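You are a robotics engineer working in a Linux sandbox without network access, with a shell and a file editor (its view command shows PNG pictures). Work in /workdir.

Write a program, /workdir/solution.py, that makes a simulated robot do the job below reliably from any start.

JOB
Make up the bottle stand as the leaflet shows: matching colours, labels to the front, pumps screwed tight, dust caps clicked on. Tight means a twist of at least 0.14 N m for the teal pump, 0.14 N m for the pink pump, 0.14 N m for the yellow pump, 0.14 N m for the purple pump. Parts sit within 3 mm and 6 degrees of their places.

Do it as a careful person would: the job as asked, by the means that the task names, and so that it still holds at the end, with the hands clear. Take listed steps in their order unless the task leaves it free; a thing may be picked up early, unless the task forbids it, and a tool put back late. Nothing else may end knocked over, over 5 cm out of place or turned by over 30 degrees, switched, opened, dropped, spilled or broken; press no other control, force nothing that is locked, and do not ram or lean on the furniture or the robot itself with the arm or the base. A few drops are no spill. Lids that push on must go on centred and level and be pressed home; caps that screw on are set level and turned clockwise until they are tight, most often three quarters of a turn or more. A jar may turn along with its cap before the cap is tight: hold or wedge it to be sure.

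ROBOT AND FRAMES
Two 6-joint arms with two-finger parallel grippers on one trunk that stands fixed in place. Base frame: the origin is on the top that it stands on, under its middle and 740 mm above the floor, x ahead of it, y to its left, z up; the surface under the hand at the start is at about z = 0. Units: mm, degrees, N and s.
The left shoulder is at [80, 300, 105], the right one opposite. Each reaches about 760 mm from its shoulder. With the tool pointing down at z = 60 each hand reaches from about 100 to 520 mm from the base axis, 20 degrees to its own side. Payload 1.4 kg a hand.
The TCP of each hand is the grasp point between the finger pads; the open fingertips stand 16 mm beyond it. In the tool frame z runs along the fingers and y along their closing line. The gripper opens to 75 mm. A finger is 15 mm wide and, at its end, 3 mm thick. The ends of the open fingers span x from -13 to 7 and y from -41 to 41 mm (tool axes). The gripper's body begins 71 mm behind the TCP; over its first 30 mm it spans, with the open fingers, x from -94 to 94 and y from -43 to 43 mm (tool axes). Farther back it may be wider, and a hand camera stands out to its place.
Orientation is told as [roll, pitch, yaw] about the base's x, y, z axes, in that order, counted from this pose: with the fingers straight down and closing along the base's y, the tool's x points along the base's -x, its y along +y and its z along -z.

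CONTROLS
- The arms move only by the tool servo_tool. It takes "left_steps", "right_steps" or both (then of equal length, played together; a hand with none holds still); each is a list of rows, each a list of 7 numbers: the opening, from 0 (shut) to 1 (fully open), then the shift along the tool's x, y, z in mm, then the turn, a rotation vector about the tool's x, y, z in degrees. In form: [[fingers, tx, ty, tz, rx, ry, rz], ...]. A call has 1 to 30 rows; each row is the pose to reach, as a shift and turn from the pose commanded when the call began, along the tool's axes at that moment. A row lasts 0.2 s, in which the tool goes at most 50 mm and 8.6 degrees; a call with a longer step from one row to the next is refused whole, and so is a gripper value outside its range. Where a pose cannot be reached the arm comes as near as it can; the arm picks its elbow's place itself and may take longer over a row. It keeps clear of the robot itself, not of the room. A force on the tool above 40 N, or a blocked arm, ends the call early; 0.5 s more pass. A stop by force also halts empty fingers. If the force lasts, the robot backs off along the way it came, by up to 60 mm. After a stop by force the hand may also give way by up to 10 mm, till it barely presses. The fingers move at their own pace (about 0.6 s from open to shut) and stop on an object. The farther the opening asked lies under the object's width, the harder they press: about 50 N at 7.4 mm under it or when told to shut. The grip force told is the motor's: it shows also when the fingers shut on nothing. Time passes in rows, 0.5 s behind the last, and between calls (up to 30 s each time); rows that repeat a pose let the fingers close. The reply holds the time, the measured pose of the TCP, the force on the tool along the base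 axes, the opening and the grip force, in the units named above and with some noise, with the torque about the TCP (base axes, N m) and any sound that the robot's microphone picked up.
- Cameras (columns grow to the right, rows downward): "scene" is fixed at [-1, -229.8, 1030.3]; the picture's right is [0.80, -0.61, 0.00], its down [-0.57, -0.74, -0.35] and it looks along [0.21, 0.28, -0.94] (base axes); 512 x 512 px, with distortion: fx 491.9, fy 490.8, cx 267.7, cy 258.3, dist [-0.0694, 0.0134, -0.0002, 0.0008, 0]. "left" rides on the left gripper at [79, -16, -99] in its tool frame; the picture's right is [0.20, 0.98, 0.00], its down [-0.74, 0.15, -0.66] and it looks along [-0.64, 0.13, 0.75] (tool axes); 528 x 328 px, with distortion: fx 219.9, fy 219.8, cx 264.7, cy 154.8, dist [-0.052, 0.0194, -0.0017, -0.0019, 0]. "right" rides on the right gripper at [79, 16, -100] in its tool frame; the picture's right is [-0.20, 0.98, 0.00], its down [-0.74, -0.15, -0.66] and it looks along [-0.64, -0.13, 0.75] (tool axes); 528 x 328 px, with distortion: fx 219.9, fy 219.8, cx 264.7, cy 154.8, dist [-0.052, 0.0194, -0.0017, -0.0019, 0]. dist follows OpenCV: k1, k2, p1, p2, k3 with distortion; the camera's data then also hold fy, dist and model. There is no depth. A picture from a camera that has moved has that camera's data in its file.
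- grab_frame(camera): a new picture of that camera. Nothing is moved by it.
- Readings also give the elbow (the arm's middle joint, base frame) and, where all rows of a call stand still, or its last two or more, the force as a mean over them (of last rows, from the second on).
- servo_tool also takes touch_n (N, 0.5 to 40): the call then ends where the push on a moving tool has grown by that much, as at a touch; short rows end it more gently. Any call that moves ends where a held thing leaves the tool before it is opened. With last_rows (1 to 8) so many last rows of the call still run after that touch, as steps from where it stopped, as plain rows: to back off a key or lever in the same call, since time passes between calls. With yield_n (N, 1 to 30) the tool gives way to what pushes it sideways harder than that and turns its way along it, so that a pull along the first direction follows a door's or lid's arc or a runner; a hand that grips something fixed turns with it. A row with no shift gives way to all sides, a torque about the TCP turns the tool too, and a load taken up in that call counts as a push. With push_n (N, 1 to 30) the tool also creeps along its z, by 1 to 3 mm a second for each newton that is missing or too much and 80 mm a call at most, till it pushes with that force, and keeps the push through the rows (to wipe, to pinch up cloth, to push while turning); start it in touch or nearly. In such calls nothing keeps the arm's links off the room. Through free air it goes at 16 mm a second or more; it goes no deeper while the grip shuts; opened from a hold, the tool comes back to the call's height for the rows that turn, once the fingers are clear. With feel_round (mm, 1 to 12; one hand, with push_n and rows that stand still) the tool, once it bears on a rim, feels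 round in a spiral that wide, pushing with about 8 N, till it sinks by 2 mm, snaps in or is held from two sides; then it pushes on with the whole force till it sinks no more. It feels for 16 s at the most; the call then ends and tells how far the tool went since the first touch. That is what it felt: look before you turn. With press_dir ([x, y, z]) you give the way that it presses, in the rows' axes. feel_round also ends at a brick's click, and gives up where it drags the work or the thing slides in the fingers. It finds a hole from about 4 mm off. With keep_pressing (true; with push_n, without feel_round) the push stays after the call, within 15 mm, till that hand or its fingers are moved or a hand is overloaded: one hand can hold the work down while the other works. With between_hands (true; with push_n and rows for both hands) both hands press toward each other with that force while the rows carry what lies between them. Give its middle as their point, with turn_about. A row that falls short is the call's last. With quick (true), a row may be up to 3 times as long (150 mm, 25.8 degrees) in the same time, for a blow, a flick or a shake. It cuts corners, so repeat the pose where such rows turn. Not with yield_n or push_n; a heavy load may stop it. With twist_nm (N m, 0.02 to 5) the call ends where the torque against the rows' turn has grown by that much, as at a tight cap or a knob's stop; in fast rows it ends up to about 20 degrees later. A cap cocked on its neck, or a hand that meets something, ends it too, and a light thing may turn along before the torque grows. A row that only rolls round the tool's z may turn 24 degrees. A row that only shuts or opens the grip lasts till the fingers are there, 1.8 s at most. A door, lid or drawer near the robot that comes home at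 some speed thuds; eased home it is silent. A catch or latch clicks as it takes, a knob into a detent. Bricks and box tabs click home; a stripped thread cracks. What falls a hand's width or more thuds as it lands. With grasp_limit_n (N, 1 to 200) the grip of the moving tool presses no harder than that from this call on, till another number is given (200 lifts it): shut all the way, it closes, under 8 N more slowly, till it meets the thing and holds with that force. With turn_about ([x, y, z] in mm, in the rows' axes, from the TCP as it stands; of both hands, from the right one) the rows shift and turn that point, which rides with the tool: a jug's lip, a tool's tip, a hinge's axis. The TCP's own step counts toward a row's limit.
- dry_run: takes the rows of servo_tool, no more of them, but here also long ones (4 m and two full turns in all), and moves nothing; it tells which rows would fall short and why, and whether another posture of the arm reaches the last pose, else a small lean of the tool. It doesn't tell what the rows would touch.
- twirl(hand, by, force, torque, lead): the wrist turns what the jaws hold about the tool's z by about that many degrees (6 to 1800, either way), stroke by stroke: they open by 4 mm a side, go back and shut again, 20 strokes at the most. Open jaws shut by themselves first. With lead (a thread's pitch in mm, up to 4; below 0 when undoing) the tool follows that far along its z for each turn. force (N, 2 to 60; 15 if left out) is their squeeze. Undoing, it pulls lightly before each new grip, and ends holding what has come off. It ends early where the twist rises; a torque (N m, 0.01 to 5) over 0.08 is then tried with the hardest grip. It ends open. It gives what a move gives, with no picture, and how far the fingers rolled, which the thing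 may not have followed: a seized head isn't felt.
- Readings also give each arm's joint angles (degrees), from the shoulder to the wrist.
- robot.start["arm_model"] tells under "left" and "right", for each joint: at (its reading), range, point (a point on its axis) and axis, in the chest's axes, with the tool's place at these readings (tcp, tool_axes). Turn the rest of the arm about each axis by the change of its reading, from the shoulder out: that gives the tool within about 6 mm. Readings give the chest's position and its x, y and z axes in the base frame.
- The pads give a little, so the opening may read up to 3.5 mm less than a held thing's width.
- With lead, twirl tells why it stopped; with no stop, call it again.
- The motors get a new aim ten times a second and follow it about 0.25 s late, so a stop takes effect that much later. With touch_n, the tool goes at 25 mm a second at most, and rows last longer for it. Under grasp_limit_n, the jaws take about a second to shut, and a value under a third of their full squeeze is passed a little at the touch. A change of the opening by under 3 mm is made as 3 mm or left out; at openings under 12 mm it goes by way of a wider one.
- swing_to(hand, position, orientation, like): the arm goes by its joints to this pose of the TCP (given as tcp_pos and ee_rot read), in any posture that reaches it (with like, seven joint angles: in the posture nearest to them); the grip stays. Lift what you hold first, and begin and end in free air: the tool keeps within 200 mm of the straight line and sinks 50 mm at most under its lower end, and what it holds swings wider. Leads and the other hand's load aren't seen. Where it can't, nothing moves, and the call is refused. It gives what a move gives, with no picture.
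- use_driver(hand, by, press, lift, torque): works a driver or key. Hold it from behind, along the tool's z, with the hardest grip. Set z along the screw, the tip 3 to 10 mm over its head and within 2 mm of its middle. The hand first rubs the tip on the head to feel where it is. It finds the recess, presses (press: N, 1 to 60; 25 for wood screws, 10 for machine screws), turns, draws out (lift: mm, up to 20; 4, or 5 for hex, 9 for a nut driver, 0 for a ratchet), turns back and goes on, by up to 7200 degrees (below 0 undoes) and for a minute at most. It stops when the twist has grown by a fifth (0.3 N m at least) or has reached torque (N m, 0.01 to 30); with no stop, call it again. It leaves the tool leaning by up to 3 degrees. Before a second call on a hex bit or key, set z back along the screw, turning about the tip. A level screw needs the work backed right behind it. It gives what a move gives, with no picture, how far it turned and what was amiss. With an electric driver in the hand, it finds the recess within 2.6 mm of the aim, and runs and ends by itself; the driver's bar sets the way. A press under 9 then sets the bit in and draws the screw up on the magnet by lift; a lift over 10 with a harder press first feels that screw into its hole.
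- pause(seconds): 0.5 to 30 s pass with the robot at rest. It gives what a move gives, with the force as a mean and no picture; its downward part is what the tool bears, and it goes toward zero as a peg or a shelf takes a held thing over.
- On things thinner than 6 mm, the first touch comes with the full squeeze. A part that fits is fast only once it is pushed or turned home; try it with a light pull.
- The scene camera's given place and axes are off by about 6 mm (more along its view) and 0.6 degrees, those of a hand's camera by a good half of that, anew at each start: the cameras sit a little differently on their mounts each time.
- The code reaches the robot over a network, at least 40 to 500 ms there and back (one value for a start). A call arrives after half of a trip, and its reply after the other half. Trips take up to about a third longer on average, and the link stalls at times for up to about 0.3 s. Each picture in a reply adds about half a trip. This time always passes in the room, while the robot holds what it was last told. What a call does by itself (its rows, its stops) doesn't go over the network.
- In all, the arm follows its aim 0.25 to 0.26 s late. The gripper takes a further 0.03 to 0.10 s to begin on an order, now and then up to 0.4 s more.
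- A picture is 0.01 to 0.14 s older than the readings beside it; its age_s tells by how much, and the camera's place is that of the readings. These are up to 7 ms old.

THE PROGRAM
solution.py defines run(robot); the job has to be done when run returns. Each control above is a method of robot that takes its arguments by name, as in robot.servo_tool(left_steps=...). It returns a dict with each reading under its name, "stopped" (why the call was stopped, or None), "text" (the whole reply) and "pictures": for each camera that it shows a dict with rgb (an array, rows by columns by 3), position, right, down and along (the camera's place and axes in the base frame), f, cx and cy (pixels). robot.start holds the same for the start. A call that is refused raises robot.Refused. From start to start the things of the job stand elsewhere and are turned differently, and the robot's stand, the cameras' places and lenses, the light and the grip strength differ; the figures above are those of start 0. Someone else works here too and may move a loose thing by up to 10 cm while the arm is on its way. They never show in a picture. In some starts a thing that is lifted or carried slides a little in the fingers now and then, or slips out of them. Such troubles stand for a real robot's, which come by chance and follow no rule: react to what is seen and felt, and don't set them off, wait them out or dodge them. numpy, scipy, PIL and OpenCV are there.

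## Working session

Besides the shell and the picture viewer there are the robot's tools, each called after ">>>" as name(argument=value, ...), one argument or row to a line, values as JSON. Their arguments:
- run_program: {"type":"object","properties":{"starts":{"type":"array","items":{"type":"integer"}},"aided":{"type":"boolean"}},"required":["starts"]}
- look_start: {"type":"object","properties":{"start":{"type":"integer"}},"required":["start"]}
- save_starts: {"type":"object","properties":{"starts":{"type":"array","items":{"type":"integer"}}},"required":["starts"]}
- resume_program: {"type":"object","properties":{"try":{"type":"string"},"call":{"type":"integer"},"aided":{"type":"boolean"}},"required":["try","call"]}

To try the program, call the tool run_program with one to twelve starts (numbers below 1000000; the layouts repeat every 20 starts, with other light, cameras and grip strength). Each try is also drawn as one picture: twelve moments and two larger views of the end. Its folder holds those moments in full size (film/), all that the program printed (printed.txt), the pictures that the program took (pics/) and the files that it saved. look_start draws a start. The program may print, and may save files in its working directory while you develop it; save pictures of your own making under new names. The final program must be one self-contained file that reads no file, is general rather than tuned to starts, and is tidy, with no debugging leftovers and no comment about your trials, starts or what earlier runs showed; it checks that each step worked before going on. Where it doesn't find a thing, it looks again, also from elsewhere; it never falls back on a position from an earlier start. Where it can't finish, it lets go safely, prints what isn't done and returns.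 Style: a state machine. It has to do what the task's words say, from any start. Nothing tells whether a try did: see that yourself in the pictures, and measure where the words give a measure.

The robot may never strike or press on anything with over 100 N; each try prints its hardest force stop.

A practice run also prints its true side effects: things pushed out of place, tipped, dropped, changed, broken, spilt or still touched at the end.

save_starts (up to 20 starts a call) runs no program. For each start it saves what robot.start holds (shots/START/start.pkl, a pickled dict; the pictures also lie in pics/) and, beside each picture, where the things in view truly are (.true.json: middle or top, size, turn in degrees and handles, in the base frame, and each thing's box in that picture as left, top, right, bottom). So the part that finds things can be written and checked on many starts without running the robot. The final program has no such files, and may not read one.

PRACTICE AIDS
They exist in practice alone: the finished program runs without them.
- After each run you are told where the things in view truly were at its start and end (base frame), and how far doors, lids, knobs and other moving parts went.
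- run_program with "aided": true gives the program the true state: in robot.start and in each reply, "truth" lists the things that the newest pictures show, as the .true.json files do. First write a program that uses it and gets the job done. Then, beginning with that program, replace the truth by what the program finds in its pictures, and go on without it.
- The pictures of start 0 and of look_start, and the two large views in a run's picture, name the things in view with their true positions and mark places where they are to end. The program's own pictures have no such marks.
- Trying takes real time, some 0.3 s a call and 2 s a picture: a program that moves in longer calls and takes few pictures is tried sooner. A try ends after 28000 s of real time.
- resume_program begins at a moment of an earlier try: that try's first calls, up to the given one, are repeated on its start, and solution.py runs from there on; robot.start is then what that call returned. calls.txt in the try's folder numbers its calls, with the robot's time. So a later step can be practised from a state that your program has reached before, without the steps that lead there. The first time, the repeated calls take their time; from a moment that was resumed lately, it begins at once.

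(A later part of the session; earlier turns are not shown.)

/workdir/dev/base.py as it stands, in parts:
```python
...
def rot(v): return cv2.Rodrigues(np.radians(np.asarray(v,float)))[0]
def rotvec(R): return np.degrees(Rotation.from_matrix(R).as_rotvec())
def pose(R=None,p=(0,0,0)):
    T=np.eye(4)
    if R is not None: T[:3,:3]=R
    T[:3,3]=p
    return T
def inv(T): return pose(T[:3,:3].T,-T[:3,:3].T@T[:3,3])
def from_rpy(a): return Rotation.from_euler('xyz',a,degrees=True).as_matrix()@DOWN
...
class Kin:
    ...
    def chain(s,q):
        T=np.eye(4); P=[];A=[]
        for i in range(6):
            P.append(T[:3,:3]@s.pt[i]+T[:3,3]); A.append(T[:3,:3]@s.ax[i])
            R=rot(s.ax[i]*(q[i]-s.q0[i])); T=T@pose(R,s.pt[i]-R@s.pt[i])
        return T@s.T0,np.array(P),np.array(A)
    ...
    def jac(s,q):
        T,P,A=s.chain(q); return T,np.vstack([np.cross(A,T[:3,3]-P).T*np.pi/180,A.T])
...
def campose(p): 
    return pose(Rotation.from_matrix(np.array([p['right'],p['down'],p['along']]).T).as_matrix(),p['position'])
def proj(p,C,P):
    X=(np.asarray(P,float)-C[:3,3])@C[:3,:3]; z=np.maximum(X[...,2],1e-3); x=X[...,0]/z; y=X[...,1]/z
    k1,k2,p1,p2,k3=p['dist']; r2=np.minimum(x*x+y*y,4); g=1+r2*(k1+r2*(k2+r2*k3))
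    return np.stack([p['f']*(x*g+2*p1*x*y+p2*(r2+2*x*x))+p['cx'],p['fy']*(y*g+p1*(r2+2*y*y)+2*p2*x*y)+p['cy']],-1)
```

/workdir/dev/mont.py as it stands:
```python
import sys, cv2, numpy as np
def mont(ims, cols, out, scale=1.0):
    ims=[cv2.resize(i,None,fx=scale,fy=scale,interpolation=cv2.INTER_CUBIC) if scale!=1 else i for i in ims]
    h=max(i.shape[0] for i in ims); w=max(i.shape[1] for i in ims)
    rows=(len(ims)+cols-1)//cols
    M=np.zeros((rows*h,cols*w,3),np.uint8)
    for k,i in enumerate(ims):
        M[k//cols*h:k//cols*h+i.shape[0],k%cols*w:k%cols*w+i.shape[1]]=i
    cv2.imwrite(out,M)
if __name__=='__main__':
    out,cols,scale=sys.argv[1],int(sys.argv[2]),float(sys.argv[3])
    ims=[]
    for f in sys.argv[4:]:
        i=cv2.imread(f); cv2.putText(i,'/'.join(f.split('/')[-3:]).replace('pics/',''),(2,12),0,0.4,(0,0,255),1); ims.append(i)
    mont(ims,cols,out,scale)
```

```bash
cd /workdir; cat > dev/vis1.py <<'E'
import sys; sys.path.insert(0,'/workdir/dev')
from base import *
from mont import mont
import json
from scipy.optimize import least_squares
def classes(rgb):
    f=cv2.GaussianBlur(rgb.astype(np.float32)/255,(0,0),0.8)
    h,s,v=cv2.split(cv2.cvtColor(f,cv2.COLOR_RGB2HSV))
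    tab=(h>198)&(h<235)&(s>0.2)&(v>0.2)
    t=np.median(v[tab])
    return dict(teal=(h>150)&(h<195)&(s>0.35),pink=((h>320)|(h<10))&(s>0.17)&(v>t*.7),yellow=(h>36)&(h<62)&(s>0.45),purple=(h>245)&(h<300)&(s>0.25)&(v>.25),
        white=(s<0.25)&(v>t*1.1),dark=(v<t*0.85)&~tab,table=tab),f
def bil(im,uv):
    sh=uv.shape[:-1]; u=uv.reshape(-1,2).astype(np.float32); n=len(u); w=1000; pad=(-n)%w
    u=np.vstack([u,np.zeros((pad,2),np.float32)]).reshape(-1,w,2)
    o=cv2.remap(im,u,None,cv2.INTER_LINEAR,borderMode=cv2.BORDER_CONSTANT)
    return o.reshape(n+pad,*im.shape[2:])[:n].reshape(sh+im.shape[2:])
def rect(cx,cy,w,h,z,step=4,trim=2.5):
    P=[];N=[]
    for n,a,b in (((1,0),w/2,h/2),((-1,0),w/2,h/2),((0,1),h/2,w/2),((0,-1),h/2,w/2)):
        n=np.array(n+(0,),float); t=np.array([-n[1],n[0],0]); k=max(2,int(round(b/5)*10/step))
        s=np.linspace(-b+trim,b-trim,k)
        P.append(np.array([cx,cy,z])+n*a+s[:,None]*t); N.append(np.tile(n,(k,1)))
    return np.vstack(P),np.vstack(N)
COL=['teal','pink','yellow','purple']
D0=dict(pitch=68,pw=43,ph=43,tx=-43,tw=20,th=40,back=45,front=60,L=280,zp=34,zt=34)
def stand(d=D0):
    out=[]
    for i,c in enumerate(COL):
        y=(1.5-i)*d['pitch']
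        out.append(rect(0,y,d['pw'],d['ph'],d['zp'])+('pocket',)); out.append(rect(d['tx'],y,d['tw'],d['th'],d['zt'])+(c,))
    out.append(rect((d['back']-d['front'])/2,0,d['back']+d['front'],d['L'],34)+('rim',))
    return np.vstack([o[0] for o in out]),np.vstack([o[1] for o in out]),np.concatenate([[o[2]]*len(o[0]) for o in out])
def stand_area():
    x,y=np.meshgrid(np.arange(-57,62,6.),np.arange(-153,154,6.)); x=x.ravel();y=y.ravel()
    c=np.array(['white']*len(x),dtype=object); c[(x>45)|(abs(y)>140)]='table'
    for i,k in enumerate(COL):
        yy=abs(y-(1.5-i)*68); c[(abs(x)<21)&(yy<21)]='dark'; c[(abs(x+43)<10)&(yy<20)]=k
    return np.c_[x,y,0*x+34],c
def fingermask(pics):
    m=np.max([p['rgb'].max(2) for p in pics],0); md=np.median([p['rgb'].max(2) for p in pics],0)
    a=((md<85)).astype(np.uint8); n,l=cv2.connectedComponents(a); a=np.isin(l,[k for k in np.unique(l[-8,150:350]) if k]).astype(np.uint8)
    a=cv2.morphologyEx(a,cv2.MORPH_CLOSE,np.ones((9,9),np.uint8))
    a=np.maximum.accumulate(a,0)
    return cv2.dilate(a,np.ones((9,9),np.uint8))>0
def coarse(p,C,S,cl,fm):
    P,c=stand_area(); P=P+S; best=(-1e9,None)
    maps={k:cv2.GaussianBlur(((v*1.0-0.3)*~fm).astype(np.float32),(0,0),2) for k,v in cl.items()}
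    cur=np.zeros(3)
    for step,n in ((2,4),(0.7,2)):
        g=np.arange(-n,n+1)*step; cand=cur+np.array([[a,b,e] for a in g for b in g for e in g])
        uv=np.array([proj(p,C@pose(rot(v)),P) for v in cand])
        sc=sum(bil(maps[k],uv[:,c==k]).sum(1)*(3 if k in COL else 1) for k in maps)
        cur=cand[sc.argmax()]
    return C@pose(rot(cur))
def measure(p,f,cl,fm,C,S,reach,d=D0):
    P,N,tag=stand(d); P=P+S; T=np.cross([0,0,1],N)
    uv=proj(p,C,P); t=proj(p,C,P+T*.1)-uv; t/=np.linalg.norm(t,axis=1)[:,None]+1e-9; n=np.c_[t[:,1],-t[:,0]]
    n*=np.sign(((proj(p,C,P+N*.1)-uv)*n).sum(1))[:,None]
    facing=((C[:3,3]-P)*N).sum(1)
    ok=np.where(tag=='rim',facing<-10,np.where(tag=='pocket',facing>10,True))
    s=np.arange(-reach-2,reach+2.1,0.5); q=uv[:,None]+s[None,:,None]*n[:,None]
    I=bil(f,q); valid=bil((~fm).astype(np.float32),q)>0.99
    dI=I[:,4:]-I[:,:-4]; g=np.linalg.norm(dI,axis=2)*(np.sign(dI.sum(2))*np.where(tag=='rim',-1,1)[:,None]>0)*valid[:,4:]*valid[:,:-4]; s=s[2:-2]
    k=(g*np.exp(-.5*(s/reach)**2)).argmax(1); i=np.arange(len(k))
    k=np.clip(k,2,len(s)-3); k=k+np.stack([g[i,k-1],g[i,k],g[i,k+1]]).argmax(0)-1
    a,b,c=g[i,k-1],g[i,k],g[i,k+1]; off=s[k]+0.25*np.clip((a-c)/(a-2*b+c-1e-9),-1,1)
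    ok&=(b>0.08)&(a>0)&(c>0)&valid[:,valid.shape[1]//2]&((P-C[:3,3])@C[:3,2]>20)
    return np.nonzero(ok)[0],(uv+off[:,None]*n)[ok],n[ok]
def twist(x): return pose(rot(x[3:6]),x[:3])
def fit(p,C,S,fm,d=D0):
    cl,f=classes(p['rgb']); C=coarse(p,C,S,cl,fm); P,N,tag=stand(d); P=P+S
    for reach in (7,4,2.5,2):
        idx,m,n=measure(p,f,cl,fm,C,S,reach,d); sg=np.where(tag[idx]=='rim',-1,1)
        r=least_squares(lambda x:np.r_[((proj(p,C@twist(x),P[idx])-m)*n).sum(1)+x[6]*sg,x[6]],np.zeros(7),loss='cauchy',f_scale=reach/6)
        C=C@twist(r.x)
    return C,idx,m,n,r
def draw(p,C,S,m=None,d=D0,s=2):
    im=cv2.resize(p['rgb'][...,::-1],None,fx=s,fy=s,interpolation=cv2.INTER_CUBIC)
    for u in proj(p,C,stand(d)[0]+S): cv2.circle(im,tuple(np.clip((u+.5)*s-.5,-99,3000).round().astype(int).tolist()),1,(0,0,255),-1)
    if m is not None:
        for u in m: cv2.circle(im,tuple(((u+.5)*s-.5).round().astype(int).tolist()),1,(0,255,0),-1)
    return im
E
cat > dev/cal1.py <<'E'
from vis1 import *
out={};ims=[]
for st,y in ((0,50),(5,0),(12,0),(9,300)):
    start,log=pickle.load(open(f'/workdir/runs/003_start{st}/log.pkl','rb')); S=np.array([320,y,0.])
    for side in ('left','right'):
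        recs=[];prev=None;last=None
        for k,sd,G,r in log:
            if sd!=side: continue
            if k=='go': prev=last; last=r
            elif side in r['pictures']: recs.append((r['pictures'][side],last,prev,G))
        fm=fingermask([r[0] for r in recs[:22]]); res=[]
        for i,(p,r,pv,G) in enumerate(recs[:-3]):
            C0=campose(p)
            try: C,idx,m,n,s=fit(p,C0,S,fm)
            except Exception as e: print(e); continue
            T=pose(from_rpy(r[side+'_ee_rot']),r[side+'_tcp_pos']); Tt=C@inv(C0)@T
            if st==0 and side=='right' or i%11==0: print(st,side,i,np.array(r[side+'_joint angles'])[J],len(idx),'med %.2f in %.2f b %.2f'%(np.median(abs(s.fun)),np.mean(abs(s.fun)<.7),s.x[6]),'dp',(Tt[:3,3]-T[:3,3]).round(1),'dr',rotvec(Tt[:3,:3]@T[:3,:3].T))
            res.append(dict(p={k:v for k,v in p.items() if k!='rgb'},C=C,C0=C0,T=T,q=np.array(r[side+'_joint angles'])[J],qp=np.array(pv[side+'_joint angles'])[J],idx=idx,m=m,n=n,good=np.mean(abs(s.fun)<.7),S=S,G=G,i=i))
            if i==5: ims.append(draw(p,C,S,m,s=1.5)[:300])
        out[st,side]=(start['arm_model'][side],res)
pickle.dump(out,open('/workdir/tmp/cal1.pkl','wb')); mont(ims,2,'/workdir/tmp/a.png')
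E
cd dev; time python3 cal1.py
```

```text
0 left 0 [ 22.1 -22.5 106.4  78.2  83.6  10.6] 293 med 0.14 in 0.85 b -0.08 dp [  2.1 -10.1   4. ] dr [-3.66 -5.04 -0.4 ]
0 left 11 [ 46.8  12.   76.7  76.9  84.6 103.6] 217 med 0.14 in 0.91 b -0.25 dp [-14.3 -10.    2.3] dr [-5.71 -3.65 -0.82]
0 left 22 [-33.9 -27.9 117.4  78.   68.  -50.7] 244 med 0.17 in 0.80 b -0.07 dp [ 6.9 10.4  3.3] dr [ 1.99 -6.63 -0.37]
0 left 33 [-34.6 -27.8 117.4  77.9  67.6 -51.6] 239 med 0.18 in 0.81 b -0.11 dp [ 5.8 11.8  4.1] dr [ 2.14 -6.43 -0.31]
0 right 0 [ -4.8 -23.6 103.9  84.2  67.  -21.6] 293 med 0.14 in 0.89 b 0.13 dp [-9.   0.9  1. ] dr [ 1.81  2.43 -3.43]
0 right 1 [ 14.4 -32.6 124.2  57.7  71.3  -6.5] 292 med 0.13 in 0.86 b 0.15 dp [-7.7 -3.3 -3.4] dr [ 1.26  2.96 -3.02]
0 right 2 [ 57.9 -33.8 117.1  66.5  93.6 -13.7] 280 med 0.12 in 0.90 b 0.10 dp [ -4.6 -11.9  -6.6] dr [-0.65  2.39 -2.96]
0 right 3 [ 61.3 -28.2 111.9  65.9 108.7  -7.3] 244 med 0.11 in 0.86 b 0.11 dp [ -4.4 -11.6  -8.8] dr [-0.02  1.71 -2.47]
0 right 4 [ 72.3 -21.  103.6  69.3 104.7  -7.6] 295 med 0.10 in 0.89 b 0.11 dp [ -3.5 -14.   -5.8] dr [-1.17  1.94 -2.75]
0 right 5 [ 50.7 -10.3 101.4  69.2 103.   40.7] 290 med 0.14 in 0.84 b 0.08 dp [-6.2 -6.3 -1.7] dr [-0.58  1.64 -3.07]
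0 right 6 [ 67.4   3.5  95.7  52.2 100.5  21.8] 306 med 0.13 in 0.86 b 0.15 dp [ -1.5 -13.4  -6.3] dr [-1.17  1.94 -2.92]
0 right 7 [47.4  2.4 87.7 64.1 83.7  8.4] 286 med 0.14 in 0.85 b 0.14 dp [-6.3 -9.9 -1.1] dr [-1.22  2.74 -3.14]
0 right 8 [36.4 -3.8 91.  78.1 64.3 33.8] 278 med 0.11 in 0.92 b 0.04 dp [-4.2 -5.1  4.7] dr [-1.73  3.01 -3.27]
0 right 9 [36.6 14.2 84.7 62.3 59.5 49.7] 280 med 0.11 in 0.89 b -0.08 dp [-1.9 -7.9  2.4] dr [-1.53  2.45 -3.13]
0 right 10 [27.5 14.6 78.8 77.1 61.3 83.6] 230 med 0.13 in 0.97 b -0.27 dp [-14.3  -4.4   3.9] dr [-1.03 -2.03 -3.09]
0 right 11 [30.  21.1 64.2 80.9 62.  19.3] 283 med 0.12 in 0.96 b 0.06 dp [-2.4 -7.   6.1] dr [-1.47  3.46 -3.44]
0 right 12 [57.2 29.5 51.5 79.3 82.9  7.3] 254 med 0.11 in 0.80 b 0.04 dp [ -3.4 -12.8  -2.5] dr [-1.72  1.7  -3.33]
0 right 13 [ 55.7   4.8  87.8  75.3 112.7 -51.6] 195 med 0.11 in 0.97 b 0.09 dp [ -2.8 -13.5  -0.2] dr [-0.67  1.82 -3.02]
0 right 14 [ 74.5  16.8  86.6  59.3 121.9 -50.7] 243 med 0.15 in 0.95 b 0.12 dp [  3.3 -17.3  -4.5] dr [-1.06  1.35 -2.83]
0 right 15 [ 51.9 -29.9 115.2  67.8  92.5 -49.2] 295 med 0.13 in 0.91 b 0.04 dp [ -5.6 -13.6  -5.3] dr [-0.68  2.23 -2.72]
0 right 16 [  51.8  -28.3  116.1   60.1   80.9 -105.1] 288 med 0.20 in 0.97 b -0.23 dp [ -3.3 -15.5 -10.2] dr [-1.09  1.24 -2.64]
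0 right 17 [  30.4   -3.3  102.9   55.7   83.8 -104.2] 231 med 0.18 in 0.99 b -0.12 dp [ -1.8 -13.4  -1.4] dr [-0.08  2.74 -2.46]
0 right 18 [ 35.7  -4.7  97.6  74.9  73.7 -44.5] 295 med 0.10 in 0.96 b 0.05 dp [ -6.1 -12.7   0.4] dr [-1.    2.57 -3.46]
0 right 19 [  9.5 -43.4 110.5  84.8  67.7 -85.1] 294 med 0.11 in 0.95 b -0.02 dp [-9.1 -6.8 -5.5] dr [ 1.62  2.56 -2.58]
0 right 20 [  -5.6  -40.2  125.8   69.3   81.4 -100.7] 288 med 0.14 in 0.96 b -0.10 dp [-7.7 -3.8 -6. ] dr [ 2.64  2.06 -2.85]
0 right 21 [ 64.3 -24.3 112.7  61.9 103.1  85.4] 244 med 0.08 in 0.86 b 0.05 dp [ 0.3 -9.4 -5.8] dr [-0.6   1.8  -2.53]
0 right 22 [ 64.3 -24.4 112.8  61.7 103.1  85.3] 244 med 0.09 in 0.86 b 0.06 dp [-0.9 -8.8 -5.8] dr [-0.61  1.77 -2.26]
0 right 23 [ 64.3 -24.3 112.7  61.7 103.2  85.4] 241 med 0.08 in 0.86 b 0.07 dp [ 0.4 -9.2 -6. ] dr [-0.6   1.77 -2.58]
0 right 24 [ 64.4 -24.1 112.7  61.6 103.2  85.4] 244 med 0.09 in 0.86 b 0.08 dp [-0.4 -8.7 -5.7] dr [-0.65  1.8  -2.41]
0 right 25 [ 64.4 -24.4 112.8  61.4 103.2  85.2] 242 med 0.10 in 0.86 b 0.06 dp [ 0.1 -9.4 -5.8] dr [-0.55  1.82 -2.42]
0 right 26 [ 64.4 -24.3 112.9  61.6 103.4  85.3] 243 med 0.09 in 0.86 b 0.09 dp [ 0.3 -9.3 -5.7] dr [-0.59  1.81 -2.52]
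0 right 27 [ 64.4 -24.5 112.8  61.5 103.3  85.3] 242 med 0.08 in 0.86 b 0.07 dp [-0.1 -8.9 -5.8] dr [-0.65  1.81 -2.48]
0 right 28 [ 64.1 -24.5 112.9  61.9 103.1  85.2] 243 med 0.10 in 0.86 b 0.08 dp [-0.7 -9.1 -6. ] dr [-0.62  1.79 -2.33]
0 right 29 [ 64.3 -24.5 112.9  61.  103.2  85.1] 243 med 0.08 in 0.86 b 0.08 dp [ 0.  -9.  -5.9] dr [-0.61  1.76 -2.46]
0 right 30 [ 64.3 -24.5 112.9  61.3 103.6  85.2] 238 med 0.09 in 0.86 b 0.05 dp [ 0.5 -9.4 -6. ] dr [-0.58  1.74 -2.5 ]
0 right 31 [ 64.2 -24.4 112.8  61.7 102.8  85.3] 247 med 0.08 in 0.85 b 0.09 dp [-0.6 -8.7 -5.6] dr [-0.66  1.8  -2.42]
0 right 32 [ 64.3 -24.5 112.9  61.7 103.3  85.5] 242 med 0.09 in 0.85 b 0.08 dp [ 0.1 -9.1 -5.6] dr [-0.65  1.75 -2.55]
0 right 33 [ 64.5 -24.4 112.9  61.7 103.5  85.2] 243 med 0.08 in 0.85 b 0.09 dp [ 0.1 -9.3 -5.8] dr [-0.61  1.77 -2.53]
5 left 0 [ 21.5 -22.5 106.4  78.3  83.8  10.2] 286 med 0.15 in 0.85 b 0.21 dp [ 0.6  2.1 -1.4] dr [ 2.22 -0.16 -2.31]
5 left 11 [ 43.3 -13.7 100.9  70.6  95.6 -61. ] 291 med 0.14 in 0.96 b 0.11 dp [ 0.2 -3.9 -0. ] dr [ 2.96 -0.97 -2.5 ]
5 left 22 [-34.4 -27.7 117.4  78.2  67.8 -51.3] 273 med 0.11 in 0.88 b 0.24 dp [ 0.2 -4.7 -2.8] dr [ 0.6   0.16 -2.46]
5 left 33 [-34.2 -27.9 117.4  78.2  67.8 -50.9] 271 med 0.12 in 0.85 b 0.23 dp [ 0.8 -4.4 -3.3] dr [ 0.58  0.25 -2.29]
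5 right 0 [ -4.7 -23.2 103.9  84.1  67.1 -21.8] 294 med 0.14 in 0.89 b 0.07 dp [-2.8 -3.4 -2.6] dr [-1.18 -0.8   2.2 ]
5 right 11 [ 67.8   3.2  96.1  52.3 100.9  22. ] 257 med 0.14 in 0.84 b 0.13 dp [ 4.8 -6.9 -5.8] dr [-2.7  -1.59  2.44]
5 right 22 [  30.    -2.7  102.4   55.5   84.1 -104.5] 217 med 0.16 in 0.99 b -0.13 dp [3.9 5.5 2.6] dr [-2.63 -0.3   3.08]
5 right 33 [  30.    -2.8  102.4   55.7   83.9 -104.7] 220 med 0.17 in 0.97 b -0.12 dp [3.5 5.  2.4] dr [-2.58 -0.36  3.06]
12 left 0 [ 21.9 -22.5 106.4  78.1  83.8  10.9] 284 med 0.13 in 0.86 b 0.05 dp [ 1.2 10.2 -5.6] dr [2.16 3.11 2.33]
12 left 11 [ 43.4 -13.9 100.6  71.   96.1 -61.2] 294 med 0.14 in 0.96 b -0.05 dp [ 4.   8.5 -6.8] dr [2.93 2.42 1.79]
12 left 22 [-33.7 -28.1 117.7  77.9  68.  -50.7] 248 med 0.16 in 0.82 b 0.08 dp [ 2.1 -8.7 -6.3] dr [-2.2   3.37  1.82]
12 left 33 [-34.2 -28.2 117.7  77.8  67.8 -50.9] 243 med 0.15 in 0.86 b 0.14 dp [ 1.8 -7.5 -5.4] dr [-2.19  3.54  2.06]
12 right 0 [ -4.8 -23.9 104.1  84.2  67.3 -21.5] 293 med 0.17 in 0.86 b 0.06 dp [-2.5  0.7 -4. ] dr [-2.4  -0.38  0.79]
12 right 11 [ 67.8   3.3  96.2  51.9 101.   22.1] 249 med 0.13 in 0.85 b 0.07 dp [ 6.8 -3.4 -5.5] dr [-2.78 -2.59  0.82]
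12 right 22 [  30.2   -2.6  102.    55.7   84.1 -104.2] 213 med 0.20 in 0.95 b -0.17 dp [-1.4  2.5 -2.1] dr [-2.61 -0.57  1.91]
12 right 33 [  30.2   -2.7  102.3   55.4   84.1 -104.3] 212 med 0.18 in 0.94 b -0.17 dp [-0.3  1.5 -2.5] dr [-2.58 -0.42  1.73]
9 left 0 [-21.  -30.  111.   77.6  80.1   4. ] 266 med 0.09 in 0.86 b 0.07 dp [-11.5  -4.4  -0.3] dr [ 0.33  1.48 -2.84]
9 left 11 [ 50.8 -10.3 101.5  69.2 103.6  41.2] 245 med 0.15 in 0.84 b 0.23 dp [-6.8  8.4  0.6] dr [ 3.88  0.26 -2.94]
9 left 22 [-33.6  -9.3 107.8  80.3  67.6  40.9] 232 med 0.12 in 0.91 b 0.01 dp [-8.3 -7.   6. ] dr [-1.38 -0.2  -3.25]
9 left 33 [-33.8  -9.2 107.9  80.1  67.2  40.7] 232 med 0.11 in 0.89 b 0.01 dp [-8.5 -6.6  5.9] dr [-1.31 -0.31 -2.97]
9 right 0 [ -5.1 -23.8 104.5  83.9  67.  -22. ] 270 med 0.21 in 0.82 b 0.27 dp [ 1.8  6.9 -0.8] dr [ 1.99 -0.    1.56]
9 right 11 [ 51.8  32.7  51.1  81.3  75.9 -55.9] 288 med 0.17 in 1.00 b -0.10 dp [-1.6 -3.3 -4. ] dr [-1.16  0.92  2.11]
9 right 22 [  8.9 -43.6 110.5  85.1  67.5 -86. ] 276 med 0.14 in 0.94 b -0.08 dp [-6.  -1.8  3.3] dr [1.04 0.44 2.51]
9 right 33 [  9.8 -43.6 110.6  85.1  68.  -85.3] 273 med 0.12 in 0.94 b -0.06 dp [-7.  -0.7  1.8] dr [1.03 0.08 2.24]
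real	0m44.726s
user	0m44.368s
sys	0m1.418s
```

View /workdir/tmp/a.png

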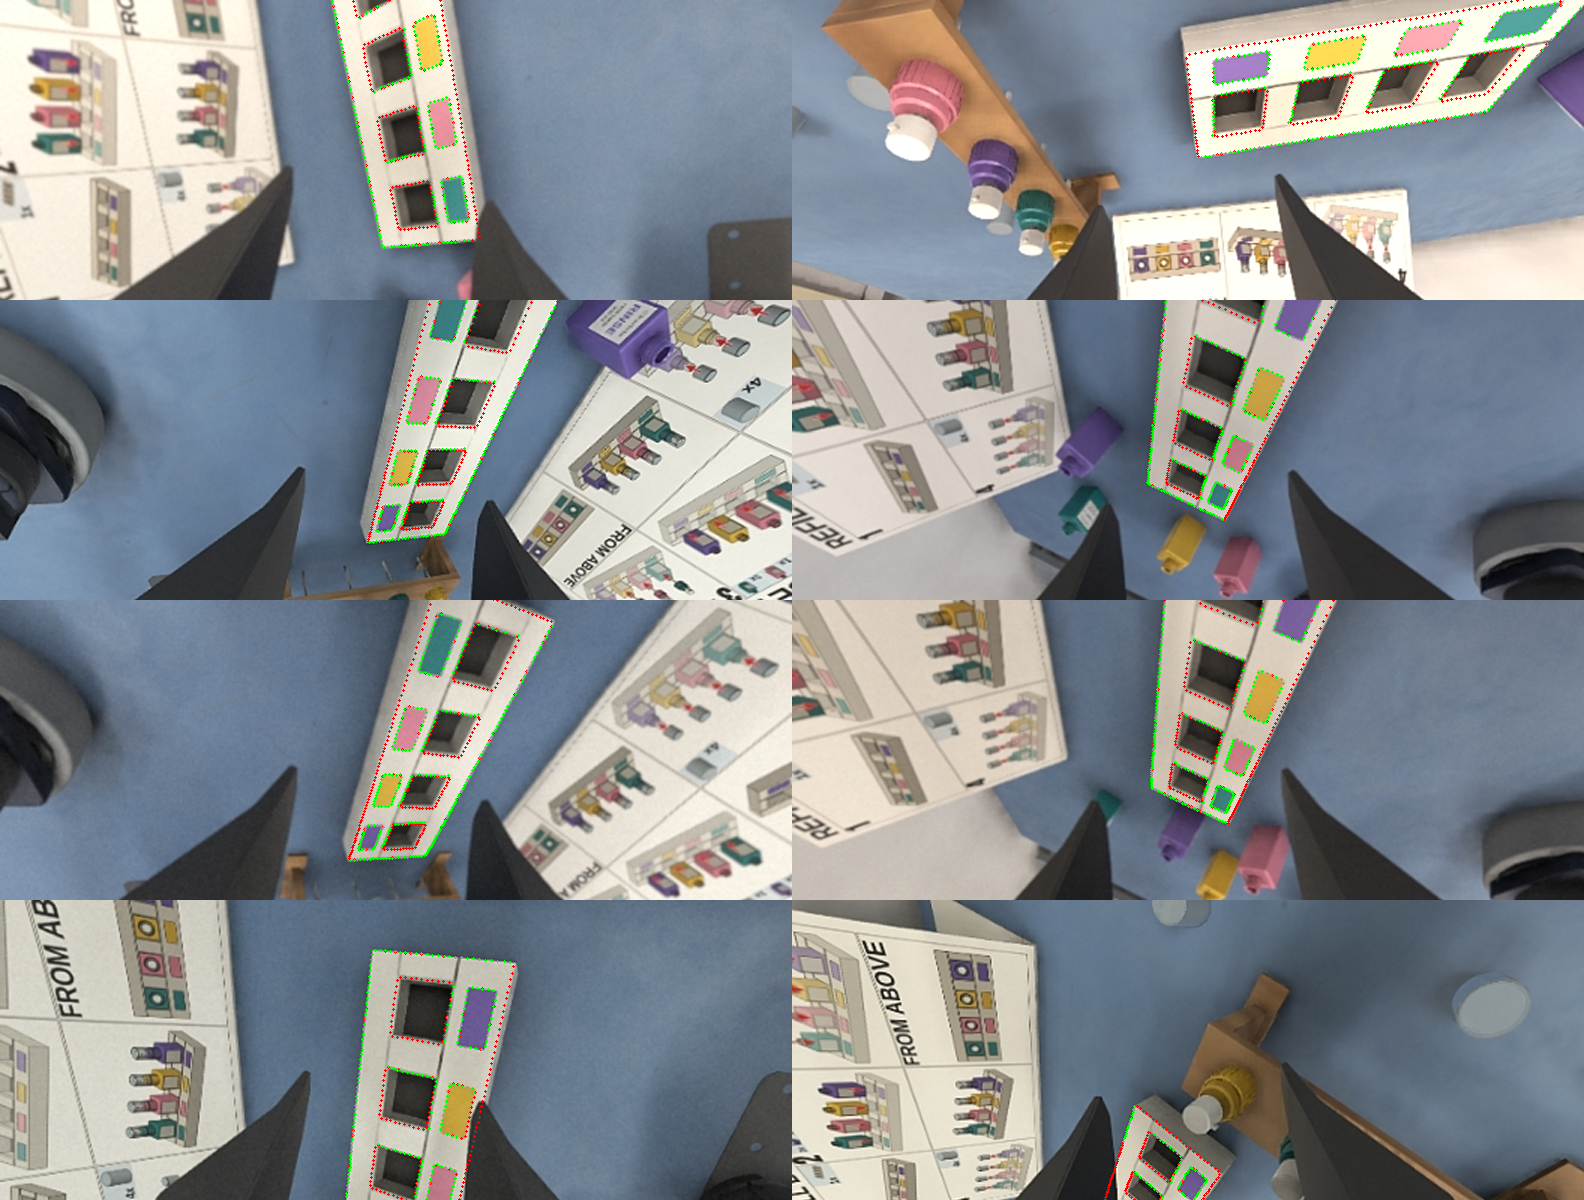

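```bash
cd /workdir/dev; cat > cal2.py <<'E'
from vis1 import *
out=pickle.load(open('/workdir/tmp/cal1.pkl','rb'))
P,N,tag=stand()
# per edge group: outward shift and z shift
groups=sorted({(t if t in('pocket','rim') else 'tab',tuple(n[:2].astype(int).tolist())) for t,n in zip(tag,N)})
gi=np.array([groups.index((t if t in('pocket','rim') else 'tab',tuple(n[:2].astype(int).tolist()))) for t,n in zip(tag,N)])
ki=np.array([0 if t=='pocket' else 2 if t=='rim' else 1 for t in tag]); row=np.round(P[:,1]/68-.5)+.5
def model(g):
    Q=P+N*g[gi][:,None]; Q[:,2]+=np.r_[g[12:14],0][ki]; Q[:,1]+=g[14]*row*(ki<2); return Q
recs=[r for k in out for r in out[k][1][:22] if r['good']>.75]
g=np.zeros(15); xs=[np.zeros(7) for r in recs]
for it in range(12):
    H=np.eye(15)*1e-1; b=-g*1e-1; st=[]; med=[]
    for k,(t,n) in enumerate(groups):
        if t=='rim' and n[0]==0: H[k,k]+=1e6; b[k]-=1e6*g[k]
    for r,x in zip(recs,xs):
        idx=r['idx']; sg=np.where(tag[idx]=='rim',-1,1)
        f=lambda z:((proj(r['p'],r['C']@twist(z),model(z[7:])[idx]+r['S'])-r['m'])*r['n']).sum(1)+z[6]*sg
        z=np.r_[x,g]; e=f(z); Jm=np.array([(f(z+1e-3*v)-e)/1e-3 for v in np.eye(22)]).T; w=1/(1+(e/(1 if it<4 else .3))**2); med.append(np.median(abs(e)))
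        A=Jm.T@(Jm*w[:,None]); A[6,6]+=10; c=-Jm.T@(w*e); c[6]-=10*x[6]; Ai=np.linalg.inv(A[:7,:7])
        H+=A[7:,7:]-A[7:,:7]@Ai@A[:7,7:]; b+=c[7:]-A[7:,:7]@Ai@c[:7]; st.append((Ai,A[:7,7:],c[:7]))
    dg=np.linalg.solve(H,b); g+=dg
    for x,(Ai,B,c) in zip(xs,st): x+=Ai@(c-B@dg)
print(np.mean(med)); print(list(zip(groups,g.round(2).tolist())),g[12:])
print(np.array([x[6] for x in xs])[::8])
E
python3 cal2.py
```

```text
0.08522485978716514
[((np.str_('pocket'), (-1, 0)), 0.1), ((np.str_('pocket'), (0, -1)), -0.57), ((np.str_('pocket'), (0, 1)), -0.61), ((np.str_('pocket'), (1, 0)), -1.21), ((np.str_('rim'), (-1, 0)), 0.44), ((np.str_('rim'), (0, -1)), 0.0), ((np.str_('rim'), (0, 1)), 0.0), ((np.str_('rim'), (1, 0)), -0.04), (('tab', (-1, 0)), -0.74), (('tab', (0, -1)), -0.05), (('tab', (0, 1)), -0.02), (('tab', (1, 0)), 0.67)] [-1.56 -0.07 -0.13]
[-0.12 -0.29 -0.22  0.04  0.01 -0.01  0.08  0.03  0.13  0.01 -0.1  -0.    0.01 -0.05 -0.03  0.03 -0.08 -0.02  0.11  0.08  0.08  0.  ]
```

```bash
cd /workdir/dev; sed -i 's/np.r_\[g\[12:14\],0\]\[ki\]/np.r_[g[12],0,g[13]][ki]/; s/if t==.rim. and n\[0\]==0: H\[k,k\]+=1e6; b\[k\]-=1e6\*g\[k\]/H[14,14]+=1e6/' cal2.py; python3 cal2.py
```

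```text
0.08522485163692659
[((np.str_('pocket'), (-1, 0)), 0.11), ((np.str_('pocket'), (0, -1)), -0.6), ((np.str_('pocket'), (0, 1)), -0.49), ((np.str_('pocket'), (1, 0)), -1.14), ((np.str_('rim'), (-1, 0)), 0.53), ((np.str_('rim'), (0, -1)), 0.2), ((np.str_('rim'), (0, 1)), 0.35), ((np.str_('rim'), (1, 0)), 0.08), (('tab', (-1, 0)), -0.67), (('tab', (0, -1)), -0.09), (('tab', (0, 1)), 0.1), (('tab', (1, 0)), 0.64)] [-1.48  0.08  0.  ]
[-0.12 -0.29 -0.22  0.04  0.01 -0.01  0.08  0.03  0.13  0.01 -0.1  -0.    0.01 -0.05 -0.03  0.03 -0.08 -0.02  0.11  0.08  0.08  0.  ]
```

```bash
cd /workdir/dev; sed -i 's/^D0=.*/D0=dict(pitch=68,pw=42,ph=42,tx=-41.7,tw=20,th=40,back=45.7,front=59.9,L=280.5,zp=32.5,zt=34)/' vis1.py; python3 cal1.py >/dev/null; cat > cal3.py <<'E'
from vis1 import *
out=pickle.load(open('/workdir/tmp/cal1.pkl','rb'))
def feats(K,r,kinds):
    q=r['q']; T,P,A=K.chain(q); _,Jm=K.jac(q); F={}
    F['off']=Jm
    C=r['C0']; d=T[:3,3]-C[:3,3]; R=C[:3,:3]
    F['cam']=np.block([[T[:3,:3],np.cross(R.T,d).T*np.pi/180],[np.zeros((3,3)),R]])
    ms=[((P[1]+P[2])/2,1.4,1),((P[2]+P[3])/2,1.0,2),(P[4],.45,3),(P[5],.4,4),(T[:3,3]-T[:3,2]*100-T[:3,0]*40,.7,5)]
    tau=np.array([sum(np.cross((c-P[j])/1000,[0,0,-9.8*m])@A[j] for c,m,l in ms if l>=j) for j in range(6)])
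    r['tau']=tau
    F['grav']=(Jm*tau)[:,1:5]
    F['back']=Jm*np.clip((q-r['qp'])/1,-1,1)
    F['lin']=Jm*np.radians(q-[20,0,100,70,90,0])
    F['quad']=Jm*np.radians(q-[20,0,100,70,90,0])**2
    F['base']=np.block([[np.eye(3),np.cross(np.eye(3),T[:3,3]-P[0]).T*np.pi/180],[np.zeros((3,3)),np.eye(3)]])
    F['len']=np.array([np.r_[(P[j+1]-P[j])/np.linalg.norm(P[j+1]-P[j]),0,0,0] for j in (1,2)]).T
    F['tool']=np.vstack([np.zeros((3,3)),T[:3,:3]])
    return [F[k] for k in kinds]
SG=dict(off=[3]*6,cam=[3,3,3,.4,.4,.4],grav=[.5]*4,back=[.3]*6,lin=[1]*6,quad=[1]*6,base=[3,3,3,.5,.5,.5],len=[2,2],tool=[3,3,3])
W=np.array([1,1,1,4,4,4])/0.7
for kinds in (['off','cam'],['off','cam','tool'],['off','cam','tool','grav'],['off','cam','tool','grav','back'],['off','cam','tool','grav','back','base'],['off','cam','tool','grav','back','lin','quad'],['off','cam','tool','grav','back','lin','quad','base','len']):
    print(kinds); E=[]
    for key,(m,res) in out.items():
        K=Kin(m); res=[r for r in res if r['good']>.85 and len(r['idx'])>180]
        A=np.array([np.hstack(feats(K,r,kinds)) for r in res]); y=[]
        for r in res:
            Tt=r['C']@inv(r['C0'])@r['T']; y.append(np.r_[Tt[:3,3]-r['T'][:3,3],rotvec(Tt[:3,:3]@r['T'][:3,:3].T)])
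        y=np.array(y); sg=np.concatenate([SG[k] for k in kinds]); w=np.ones(len(y))
        for it in range(5):
            Aw=(A*W[:,None]*w[:,None,None]).reshape(-1,len(sg)); x=np.linalg.solve(Aw.T@Aw+np.diag(sg**-2.),Aw.T@(y*W*w[:,None]).ravel()); e=y-A@x; w=1/np.sqrt(1+((e*W)**2).sum(1)/20)
        E.append(e)
        if len(kinds) in(5,) or len(kinds)==9 and key[0]==0: print('  ',key,len(res),np.sqrt((e**2).mean(0)),*np.split(x,np.cumsum([len(SG[k]) for k in kinds])[:-1]))
    E=np.vstack(E); print('  rms',np.sqrt((E**2).mean(0)),'med',np.median(abs(E),0)*1.48)
E
python3 cal3.py
```

```text
['off', 'cam']
  rms [3.08 3.72 2.59 0.42 0.35 0.2 ] med [1.31 1.36 1.12 0.27 0.2  0.19]
['off', 'cam', 'tool']
  rms [3.08 3.73 2.59 0.42 0.35 0.2 ] med [1.33 1.36 1.13 0.26 0.2  0.19]
['off', 'cam', 'tool', 'grav']
  rms [3.05 3.57 1.76 0.38 0.36 0.21] med [1.33 1.28 0.96 0.27 0.19 0.2 ]
['off', 'cam', 'tool', 'grav', 'back']
   (0, 'left') 34 [6.4  7.5  3.1  0.53 0.66 0.31] [  0.77  -3.21   1.11 -10.33  -1.94  -0.26] [  3.26   1.51 -26.16  -0.56   0.1   -0.  ] [-0.19  0.36 -0.9 ] [0.34 1.04 0.15 0.81] [ 0.21 -0.02  0.01  0.16 -0.01 -0.12]
   (0, 'right') 34 [1.97 1.45 0.88 0.4  0.25 0.15] [-1.73 -0.19 -2.77  2.02 -0.74  1.33] [ 1.45  1.1   0.19  0.07  0.09 -0.03] [-0.12 -0.08  0.49] [0.01 0.51 0.16 0.31] [-0.12  0.01 -0.05  0.04 -0.07 -0.01]
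   (5, 'left') 34 [1.58 1.38 1.21 0.34 0.4  0.18] [ 0.18  0.82 -1.2   2.02  0.92 -1.64] [-2.78  0.65  4.85  0.03  0.   -0.  ] [-0.21 -0.13  1.14] [ 0.03 -0.   -0.52 -1.64] [-0.2  -0.05  0.06 -0.02 -0.   -0.01]
   (5, 'right') 34 [0.73 0.72 0.91 0.19 0.19 0.12] [ 0.39  0.97 -3.86  1.52  0.93 -2.94] [ 0.33 -3.84  3.85  0.1  -0.13 -0.02] [-0.15 -0.41  0.01] [-0.04  0.45  0.32  0.43] [-0.09  0.01 -0.03  0.01 -0.   -0.02]
   (12, 'left') 34 [4.11 3.94 1.33 0.47 0.37 0.12] [-1.57  1.92 -6.91  6.76  0.59 -1.04] [-7.64  3.03 21.79  0.3   0.07 -0.01] [ 0.05 -0.5  -1.28] [-0.14  0.48  0.26 -0.48] [-0.18  0.05  0.   -0.13 -0.07 -0.01]
   (12, 'right') 34 [0.75 0.85 0.83 0.15 0.2  0.11] [ 0.43  0.5  -3.18  1.62  1.96 -1.25] [-3.25 -0.81  7.27  0.04 -0.02  0.01] [ 0.43 -0.62 -0.62] [-0.01  0.38  0.4   0.29] [-0.11 -0.   -0.02  0.01 -0.01 -0.  ]
   (9, 'left') 34 [1.53 1.8  0.97 0.46 0.29 0.2 ] [ 0.17  0.63 -1.35  2.32  0.02 -1.47] [ 3.5   0.1  -1.66  0.07  0.01 -0.01] [-0.    0.13  1.39] [-0.04  0.08 -0.29 -2.13] [-0.21 -0.1   0.02 -0.06 -0.01  0.08]
   (9, 'right') 31 [2.13 4.19 2.67 0.36 0.27 0.25] [-0.89  2.1  -5.18  0.64 -1.38 -0.89] [  3.35   1.25 -11.04  -0.19   0.05  -0.03] [-0.03 -0.76 -1.85] [ 0.08  0.87  0.3  -0.23] [-0.04 -0.1   0.08  0.07  0.06 -0.1 ]
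  rms [3.01 3.49 1.69 0.38 0.36 0.19] med [1.27 1.33 0.93 0.27 0.2  0.14]
['off', 'cam', 'tool', 'grav', 'back', 'base']
  rms [0.61 1.28 0.93 0.11 0.18 0.1 ] med [0.42 0.44 0.46 0.08 0.12 0.09]
['off', 'cam', 'tool', 'grav', 'back', 'lin', 'quad']
  rms [2.42 2.8  1.56 0.36 0.33 0.45] med [0.99 1.1  0.84 0.21 0.19 0.17]
['off', 'cam', 'tool', 'grav', 'back', 'lin', 'quad', 'base', 'len']
   (0, 'left') 34 [0.56 0.61 0.7  0.13 0.22 0.1 ] [-0.63  0.15 -1.52 -4.96 -2.55 -1.47] [-6.16  2.98  5.73 -0.06  0.08 -0.01] [ 0.11  0.4  -0.82] [-0.02  0.15 -0.13  0.04] [-0.08 -0.03 -0.01 -0.01  0.01 -0.06] [ 0.02  0.48  0.04  0.   -0.44 -0.  ] [-0.18 -0.15  0.13  0.05  0.51  0.01] [-22.87   2.64  -0.86   0.31  -0.53   0.02] [-0.81  0.47]
   (0, 'right') 34 [0.38 0.42 0.58 0.09 0.11 0.06] [-0.42  0.26 -2.12  2.22 -0.86  2.47] [ 2.44  2.19 -1.65  0.05  0.07  0.02] [-0.03 -0.22  0.79] [0.02 0.44 0.16 0.01] [-0.14 -0.   -0.04 -0.   -0.04 -0.02] [ 0.    0.2   0.25  0.3  -0.65 -0.02] [ 0.02 -0.41  0.29  0.18  0.44 -0.01] [10.07 -3.55 -0.57  0.13 -0.9  -0.01] [-0.55 -0.04]
  rms [0.6  1.16 0.79 0.1  0.16 0.09] med [0.44 0.44 0.44 0.08 0.1  0.07]
```

```bash
cd /workdir/dev; python3 - <<'E'
s=open('cal3.py').read()
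s=s.replace("base=[3,3,3,.5,.5,.5]","base=[30,30,30,.01,.01,.01],tilt=[1,1,1]").replace("    F['len']","    F['tilt']=F['base'][:,3:]\n    F['len']")
a=s.index("for kinds in (");b=s.index("\n",a)
s=s[:a]+"B=['off','cam','base']\nfor kinds in (B,B+['back'],B+['back','grav'],B+['back','tilt'],B+['back','grav','tilt'],B+['back','grav','lin'],B+['back','grav','lin','quad'],B+['back','grav','len'],B+['back','grav','tool']):"+s[b:]
s=s.replace("if len(kinds) in(5,) or len(kinds)==9 and key[0]==0:","if kinds[3:]==['back','grav']:").replace("r['good']>.85 and len(r['idx'])>180","r['good']>.93 and len(r['idx'])>200")
open('cal3.py','w').write(s)
E
python3 cal3.py
```

```text
['off', 'cam', 'base']
  rms [0.8  1.51 1.37 0.31 0.32 0.17] med [0.65 0.7  0.87 0.25 0.17 0.17]
['off', 'cam', 'base', 'back']
  rms [0.76 1.41 1.38 0.3  0.31 0.14] med [0.55 0.53 0.91 0.23 0.19 0.15]
['off', 'cam', 'base', 'back', 'grav']
   (0, 'left') 32 [0.69 0.55 0.97 0.19 0.22 0.12] [-0.79 -0.17 -3.44 -5.51 -2.21 -0.84] [-7.17  3.74  6.71  0.2   0.15  0.  ] [-25.82   1.73   1.64   0.01  -0.01   0.  ] [-0.11 -0.05 -0.02 -0.   -0.07 -0.05] [ 0.06  0.53 -0.03 -0.04]
   (0, 'right') 34 [0.59 0.48 0.8  0.22 0.12 0.16] [-0.46 -0.3  -3.55  2.3  -0.42  2.87] [ 3.14  1.7  -3.69 -0.24  0.07  0.08] [ 7.77 -2.02 -2.75 -0.   -0.01 -0.  ] [-0.13  0.01 -0.04  0.03 -0.06 -0.02] [ 0.02  0.68 -0.1   0.18]
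   (5, 'left') 34 [0.78 0.64 0.96 0.33 0.36 0.18] [-0.09  0.63 -2.48  1.53  0.87 -3.01] [-2.5   0.59 -1.27 -0.07  0.1   0.11] [ 1.73 -3.75 -3.44  0.   -0.02  0.  ] [-0.19 -0.02  0.01 -0.02 -0.01 -0.02] [ 0.01  0.36 -0.49 -1.74]
   (5, 'right') 34 [0.57 0.44 0.72 0.17 0.15 0.11] [ 0.18  0.47 -4.39  2.1   0.87 -3.16] [ 1.57 -3.92 -0.28 -0.28  0.03  0.16] [ 2.33  3.93 -4.85 -0.   -0.01  0.  ] [-0.1   0.   -0.03  0.01  0.01 -0.03] [-0.02  0.57 -0.07  0.4 ]
   (12, 'left') 34 [0.56 0.61 0.81 0.16 0.22 0.11] [ 0.02 -0.09 -3.19  4.25  1.07  1.66] [-2.15  3.39  2.83 -0.34  0.02 -0.16] [14.52 -0.07 -3.08  0.01 -0.01 -0.  ] [-0.16 -0.05 -0.01 -0.02 -0.04 -0.01] [ 0.07  0.53 -0.03 -0.11]
   (12, 'right') 33 [0.51 0.61 0.65 0.14 0.17 0.11] [ 0.35  0.03 -4.19  2.52  1.94 -1.88] [-1.81  0.61  2.94 -0.64 -0.19 -0.24] [ 3.23  3.63 -6.56 -0.   -0.    0.  ] [-0.12 -0.01 -0.03  0.   -0.   -0.02] [ 0.    0.54 -0.06  0.25]
   (9, 'left') 33 [0.48 0.46 0.55 0.35 0.29 0.17] [-0.41 -0.07  0.73  2.09 -0.02 -3.45] [  3.96   0.41 -11.46   0.11   0.04   0.04] [ 7.05 -3.52 -6.2  -0.   -0.01  0.  ] [-0.14 -0.08 -0.02 -0.08  0.07  0.02] [ 0.01 -0.13 -0.22 -2.18]
   (9, 'right') 30 [1.42 3.52 2.3  0.42 0.26 0.19] [-0.54  3.42 -9.02  3.09 -1.63 -2.36] [ 0.51  2.03 -2.35 -0.65  0.   -0.19] [-0.75 -9.19 -6.27  0.   -0.   -0.  ] [-0.12 -0.02  0.04  0.06  0.04 -0.07] [-0.01  0.94  0.14 -0.16]
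  rms [0.74 1.29 1.08 0.26 0.24 0.15] med [0.57 0.49 0.74 0.22 0.14 0.14]
['off', 'cam', 'base', 'back', 'tilt']
  rms [0.69 1.33 1.11 0.12 0.21 0.11] med [0.41 0.46 0.56 0.08 0.15 0.12]
['off', 'cam', 'base', 'back', 'grav', 'tilt']
  rms [0.62 1.19 0.89 0.11 0.17 0.09] med [0.43 0.44 0.46 0.08 0.11 0.09]
['off', 'cam', 'base', 'back', 'grav', 'lin']
  rms [0.68 1.18 1.06 0.25 0.22 0.11] med [0.5  0.48 0.68 0.2  0.13 0.1 ]
['off', 'cam', 'base', 'back', 'grav', 'lin', 'quad']
  rms [0.71 1.02 1.   0.24 0.22 0.13] med [0.51 0.47 0.68 0.22 0.13 0.09]
['off', 'cam', 'base', 'back', 'grav', 'len']
  rms [0.66 1.14 1.   0.24 0.24 0.15] med [0.52 0.49 0.76 0.21 0.13 0.14]
['off', 'cam', 'base', 'back', 'grav', 'tool']
  rms [0.74 1.3  1.08 0.26 0.24 0.15] med [0.57 0.49 0.75 0.22 0.14 0.14]
```

```bash
cd /workdir/dev; python3 - <<'E'
s=open('cal3.py').read()
a=s.index("B=['off'");b=s.index("\n",s.index("for kinds in ("))
s=s[:a]+"B=['off','cam','base','tilt','back','grav']\nfor kinds in (B,B+['lin'],B+['lin','quad'],B+['len'],B+['tool'],B+['geo'],B+['geo','geot'],B+['geo','geot','lin','quad']):"+s[b:]
s=s.replace("if kinds[3:]==['back','grav']:","if kinds==B:").replace("    F['len']","    F['geo']=np.hstack([np.vstack([np.cross(U,T[:3,3]-P[j]).T*np.pi/180,U.T]) for j in range(5) for U in [np.array([A[j],(lambda v:v/np.linalg.norm(v))(np.cross(A[j],A[j+1] if j in (0,3,4) else P[j+1]-P[j]))])] for U in [np.vstack([U,np.cross(*U)])]])\n    F['geot']=np.vstack([F['geo'][3:],0*F['geo'][3:]])\n    F['len']").replace("SG=dict(","SG=dict(geo=[.3]*15,geot=[1]*15,").replace("        K=Kin(m);","        if key==(9,'right'): continue\n        K=Kin(m);")
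open('cal3.py','w').write(s)
E
python3 cal3.py
```

```text
['off', 'cam', 'base', 'tilt', 'back', 'grav']
   (0, 'left') 32 [0.55 0.64 0.71 0.14 0.21 0.1 ] [-0.69  0.04 -1.82 -5.14 -2.49 -0.7 ] [-7.05  3.8   6.03  0.34  0.11 -0.03] [-24.29   2.76  -0.2    0.    -0.     0.  ] [ 0.29 -0.41  0.08] [-0.09 -0.04 -0.03 -0.02 -0.01 -0.07] [ 0.03  0.2  -0.22  0.63]
   (0, 'right') 34 [0.35 0.42 0.61 0.09 0.12 0.08] [-0.35  0.23 -2.74  2.74 -0.84  3.24] [ 2.82  1.65 -2.15 -0.12  0.08  0.09] [10.49 -3.55 -3.48  0.   -0.   -0.  ] [ 0.11 -0.92 -0.04] [-0.14 -0.   -0.03 -0.01 -0.04 -0.02] [ 0.03  0.47 -0.06  1.1 ]
   (5, 'left') 34 [0.66 0.65 0.86 0.1  0.16 0.12] [-0.14  0.98 -3.21  1.92  0.57 -2.98] [-2.7   0.76  0.95  0.19  0.09  0.11] [ 4.13 -3.6  -3.37 -0.   -0.    0.  ] [-0.09 -1.06  0.02] [-0.18 -0.03 -0.01  0.   -0.   -0.02] [ 0.01  0.46 -0.44  0.72]
   (5, 'right') 34 [0.39 0.43 0.44 0.07 0.13 0.07] [ 0.23  0.73 -4.39  2.38  0.49 -2.87] [ 1.19 -3.91  0.26 -0.25  0.11  0.23] [ 4.85  2.18 -5.4  -0.   -0.    0.  ] [-0.09 -0.75  0.03] [-0.12 -0.   -0.02  0.   -0.01 -0.02] [ 0.    0.57 -0.24  0.8 ]
   (12, 'left') 34 [0.47 0.62 0.77 0.11 0.17 0.09] [-0.04  0.13 -2.38  4.5   0.84  1.68] [-2.17  3.61  2.85 -0.27 -0.01 -0.21] [15.51  0.43 -3.89  0.   -0.    0.  ] [ 0.21 -0.37  0.  ] [-0.16 -0.04 -0.01 -0.01 -0.03 -0.01] [ 0.03  0.36 -0.14  0.62]
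   (12, 'right') 33 [0.45 0.61 0.6  0.09 0.16 0.09] [ 0.36  0.22 -4.26  2.68  1.75 -1.72] [-2.06  0.62  3.57 -0.59 -0.14 -0.2 ] [ 4.91  3.03 -6.7   0.   -0.    0.  ] [ 0.11 -0.55  0.04] [-0.14 -0.01 -0.02 -0.   -0.03 -0.01] [ 0.02  0.56 -0.12  0.73]
   (9, 'left') 33 [0.26 0.26 0.37 0.05 0.13 0.07] [-0.13  0.55  0.35  2.    0.29 -3.19] [ 3.5   0.55 -7.77  0.34  0.06  0.08] [10.34 -3.67 -3.33 -0.   -0.    0.  ] [-0.15 -1.64  0.01] [-0.16 -0.05 -0.01 -0.02 -0.02 -0.01] [ 0.05 -0.    0.37  0.72]
  rms [0.46 0.53 0.64 0.1  0.16 0.09] med [0.37 0.4  0.39 0.07 0.1  0.08]
['off', 'cam', 'base', 'tilt', 'back', 'grav', 'lin']
  rms [0.46 0.54 0.63 0.1  0.15 0.07] med [0.39 0.4  0.41 0.07 0.09 0.06]
['off', 'cam', 'base', 'tilt', 'back', 'grav', 'lin', 'quad']
  rms [0.47 0.48 0.61 0.09 0.14 0.07] med [0.4  0.38 0.37 0.07 0.09 0.07]
['off', 'cam', 'base', 'tilt', 'back', 'grav', 'len']
  rms [0.46 0.53 0.64 0.09 0.16 0.09] med [0.37 0.38 0.38 0.07 0.1  0.08]
['off', 'cam', 'base', 'tilt', 'back', 'grav', 'tool']
  rms [0.46 0.53 0.64 0.1  0.16 0.09] med [0.37 0.4  0.39 0.07 0.1  0.08]
['off', 'cam', 'base', 'tilt', 'back', 'grav', 'geo']
  rms [0.47 0.53 0.64 0.09 0.15 0.07] med [0.37 0.38 0.4  0.07 0.1  0.07]
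['off', 'cam', 'base', 'tilt', 'back', 'grav', 'geo', 'geot']
  rms [0.46 0.52 0.6  0.09 0.15 0.07] med [0.37 0.35 0.41 0.07 0.09 0.07]
['off', 'cam', 'base', 'tilt', 'back', 'grav', 'geo', 'geot', 'lin', 'quad']
  rms [0.46 0.46 0.57 0.09 0.13 0.07] med [0.39 0.34 0.37 0.06 0.08 0.06]
```

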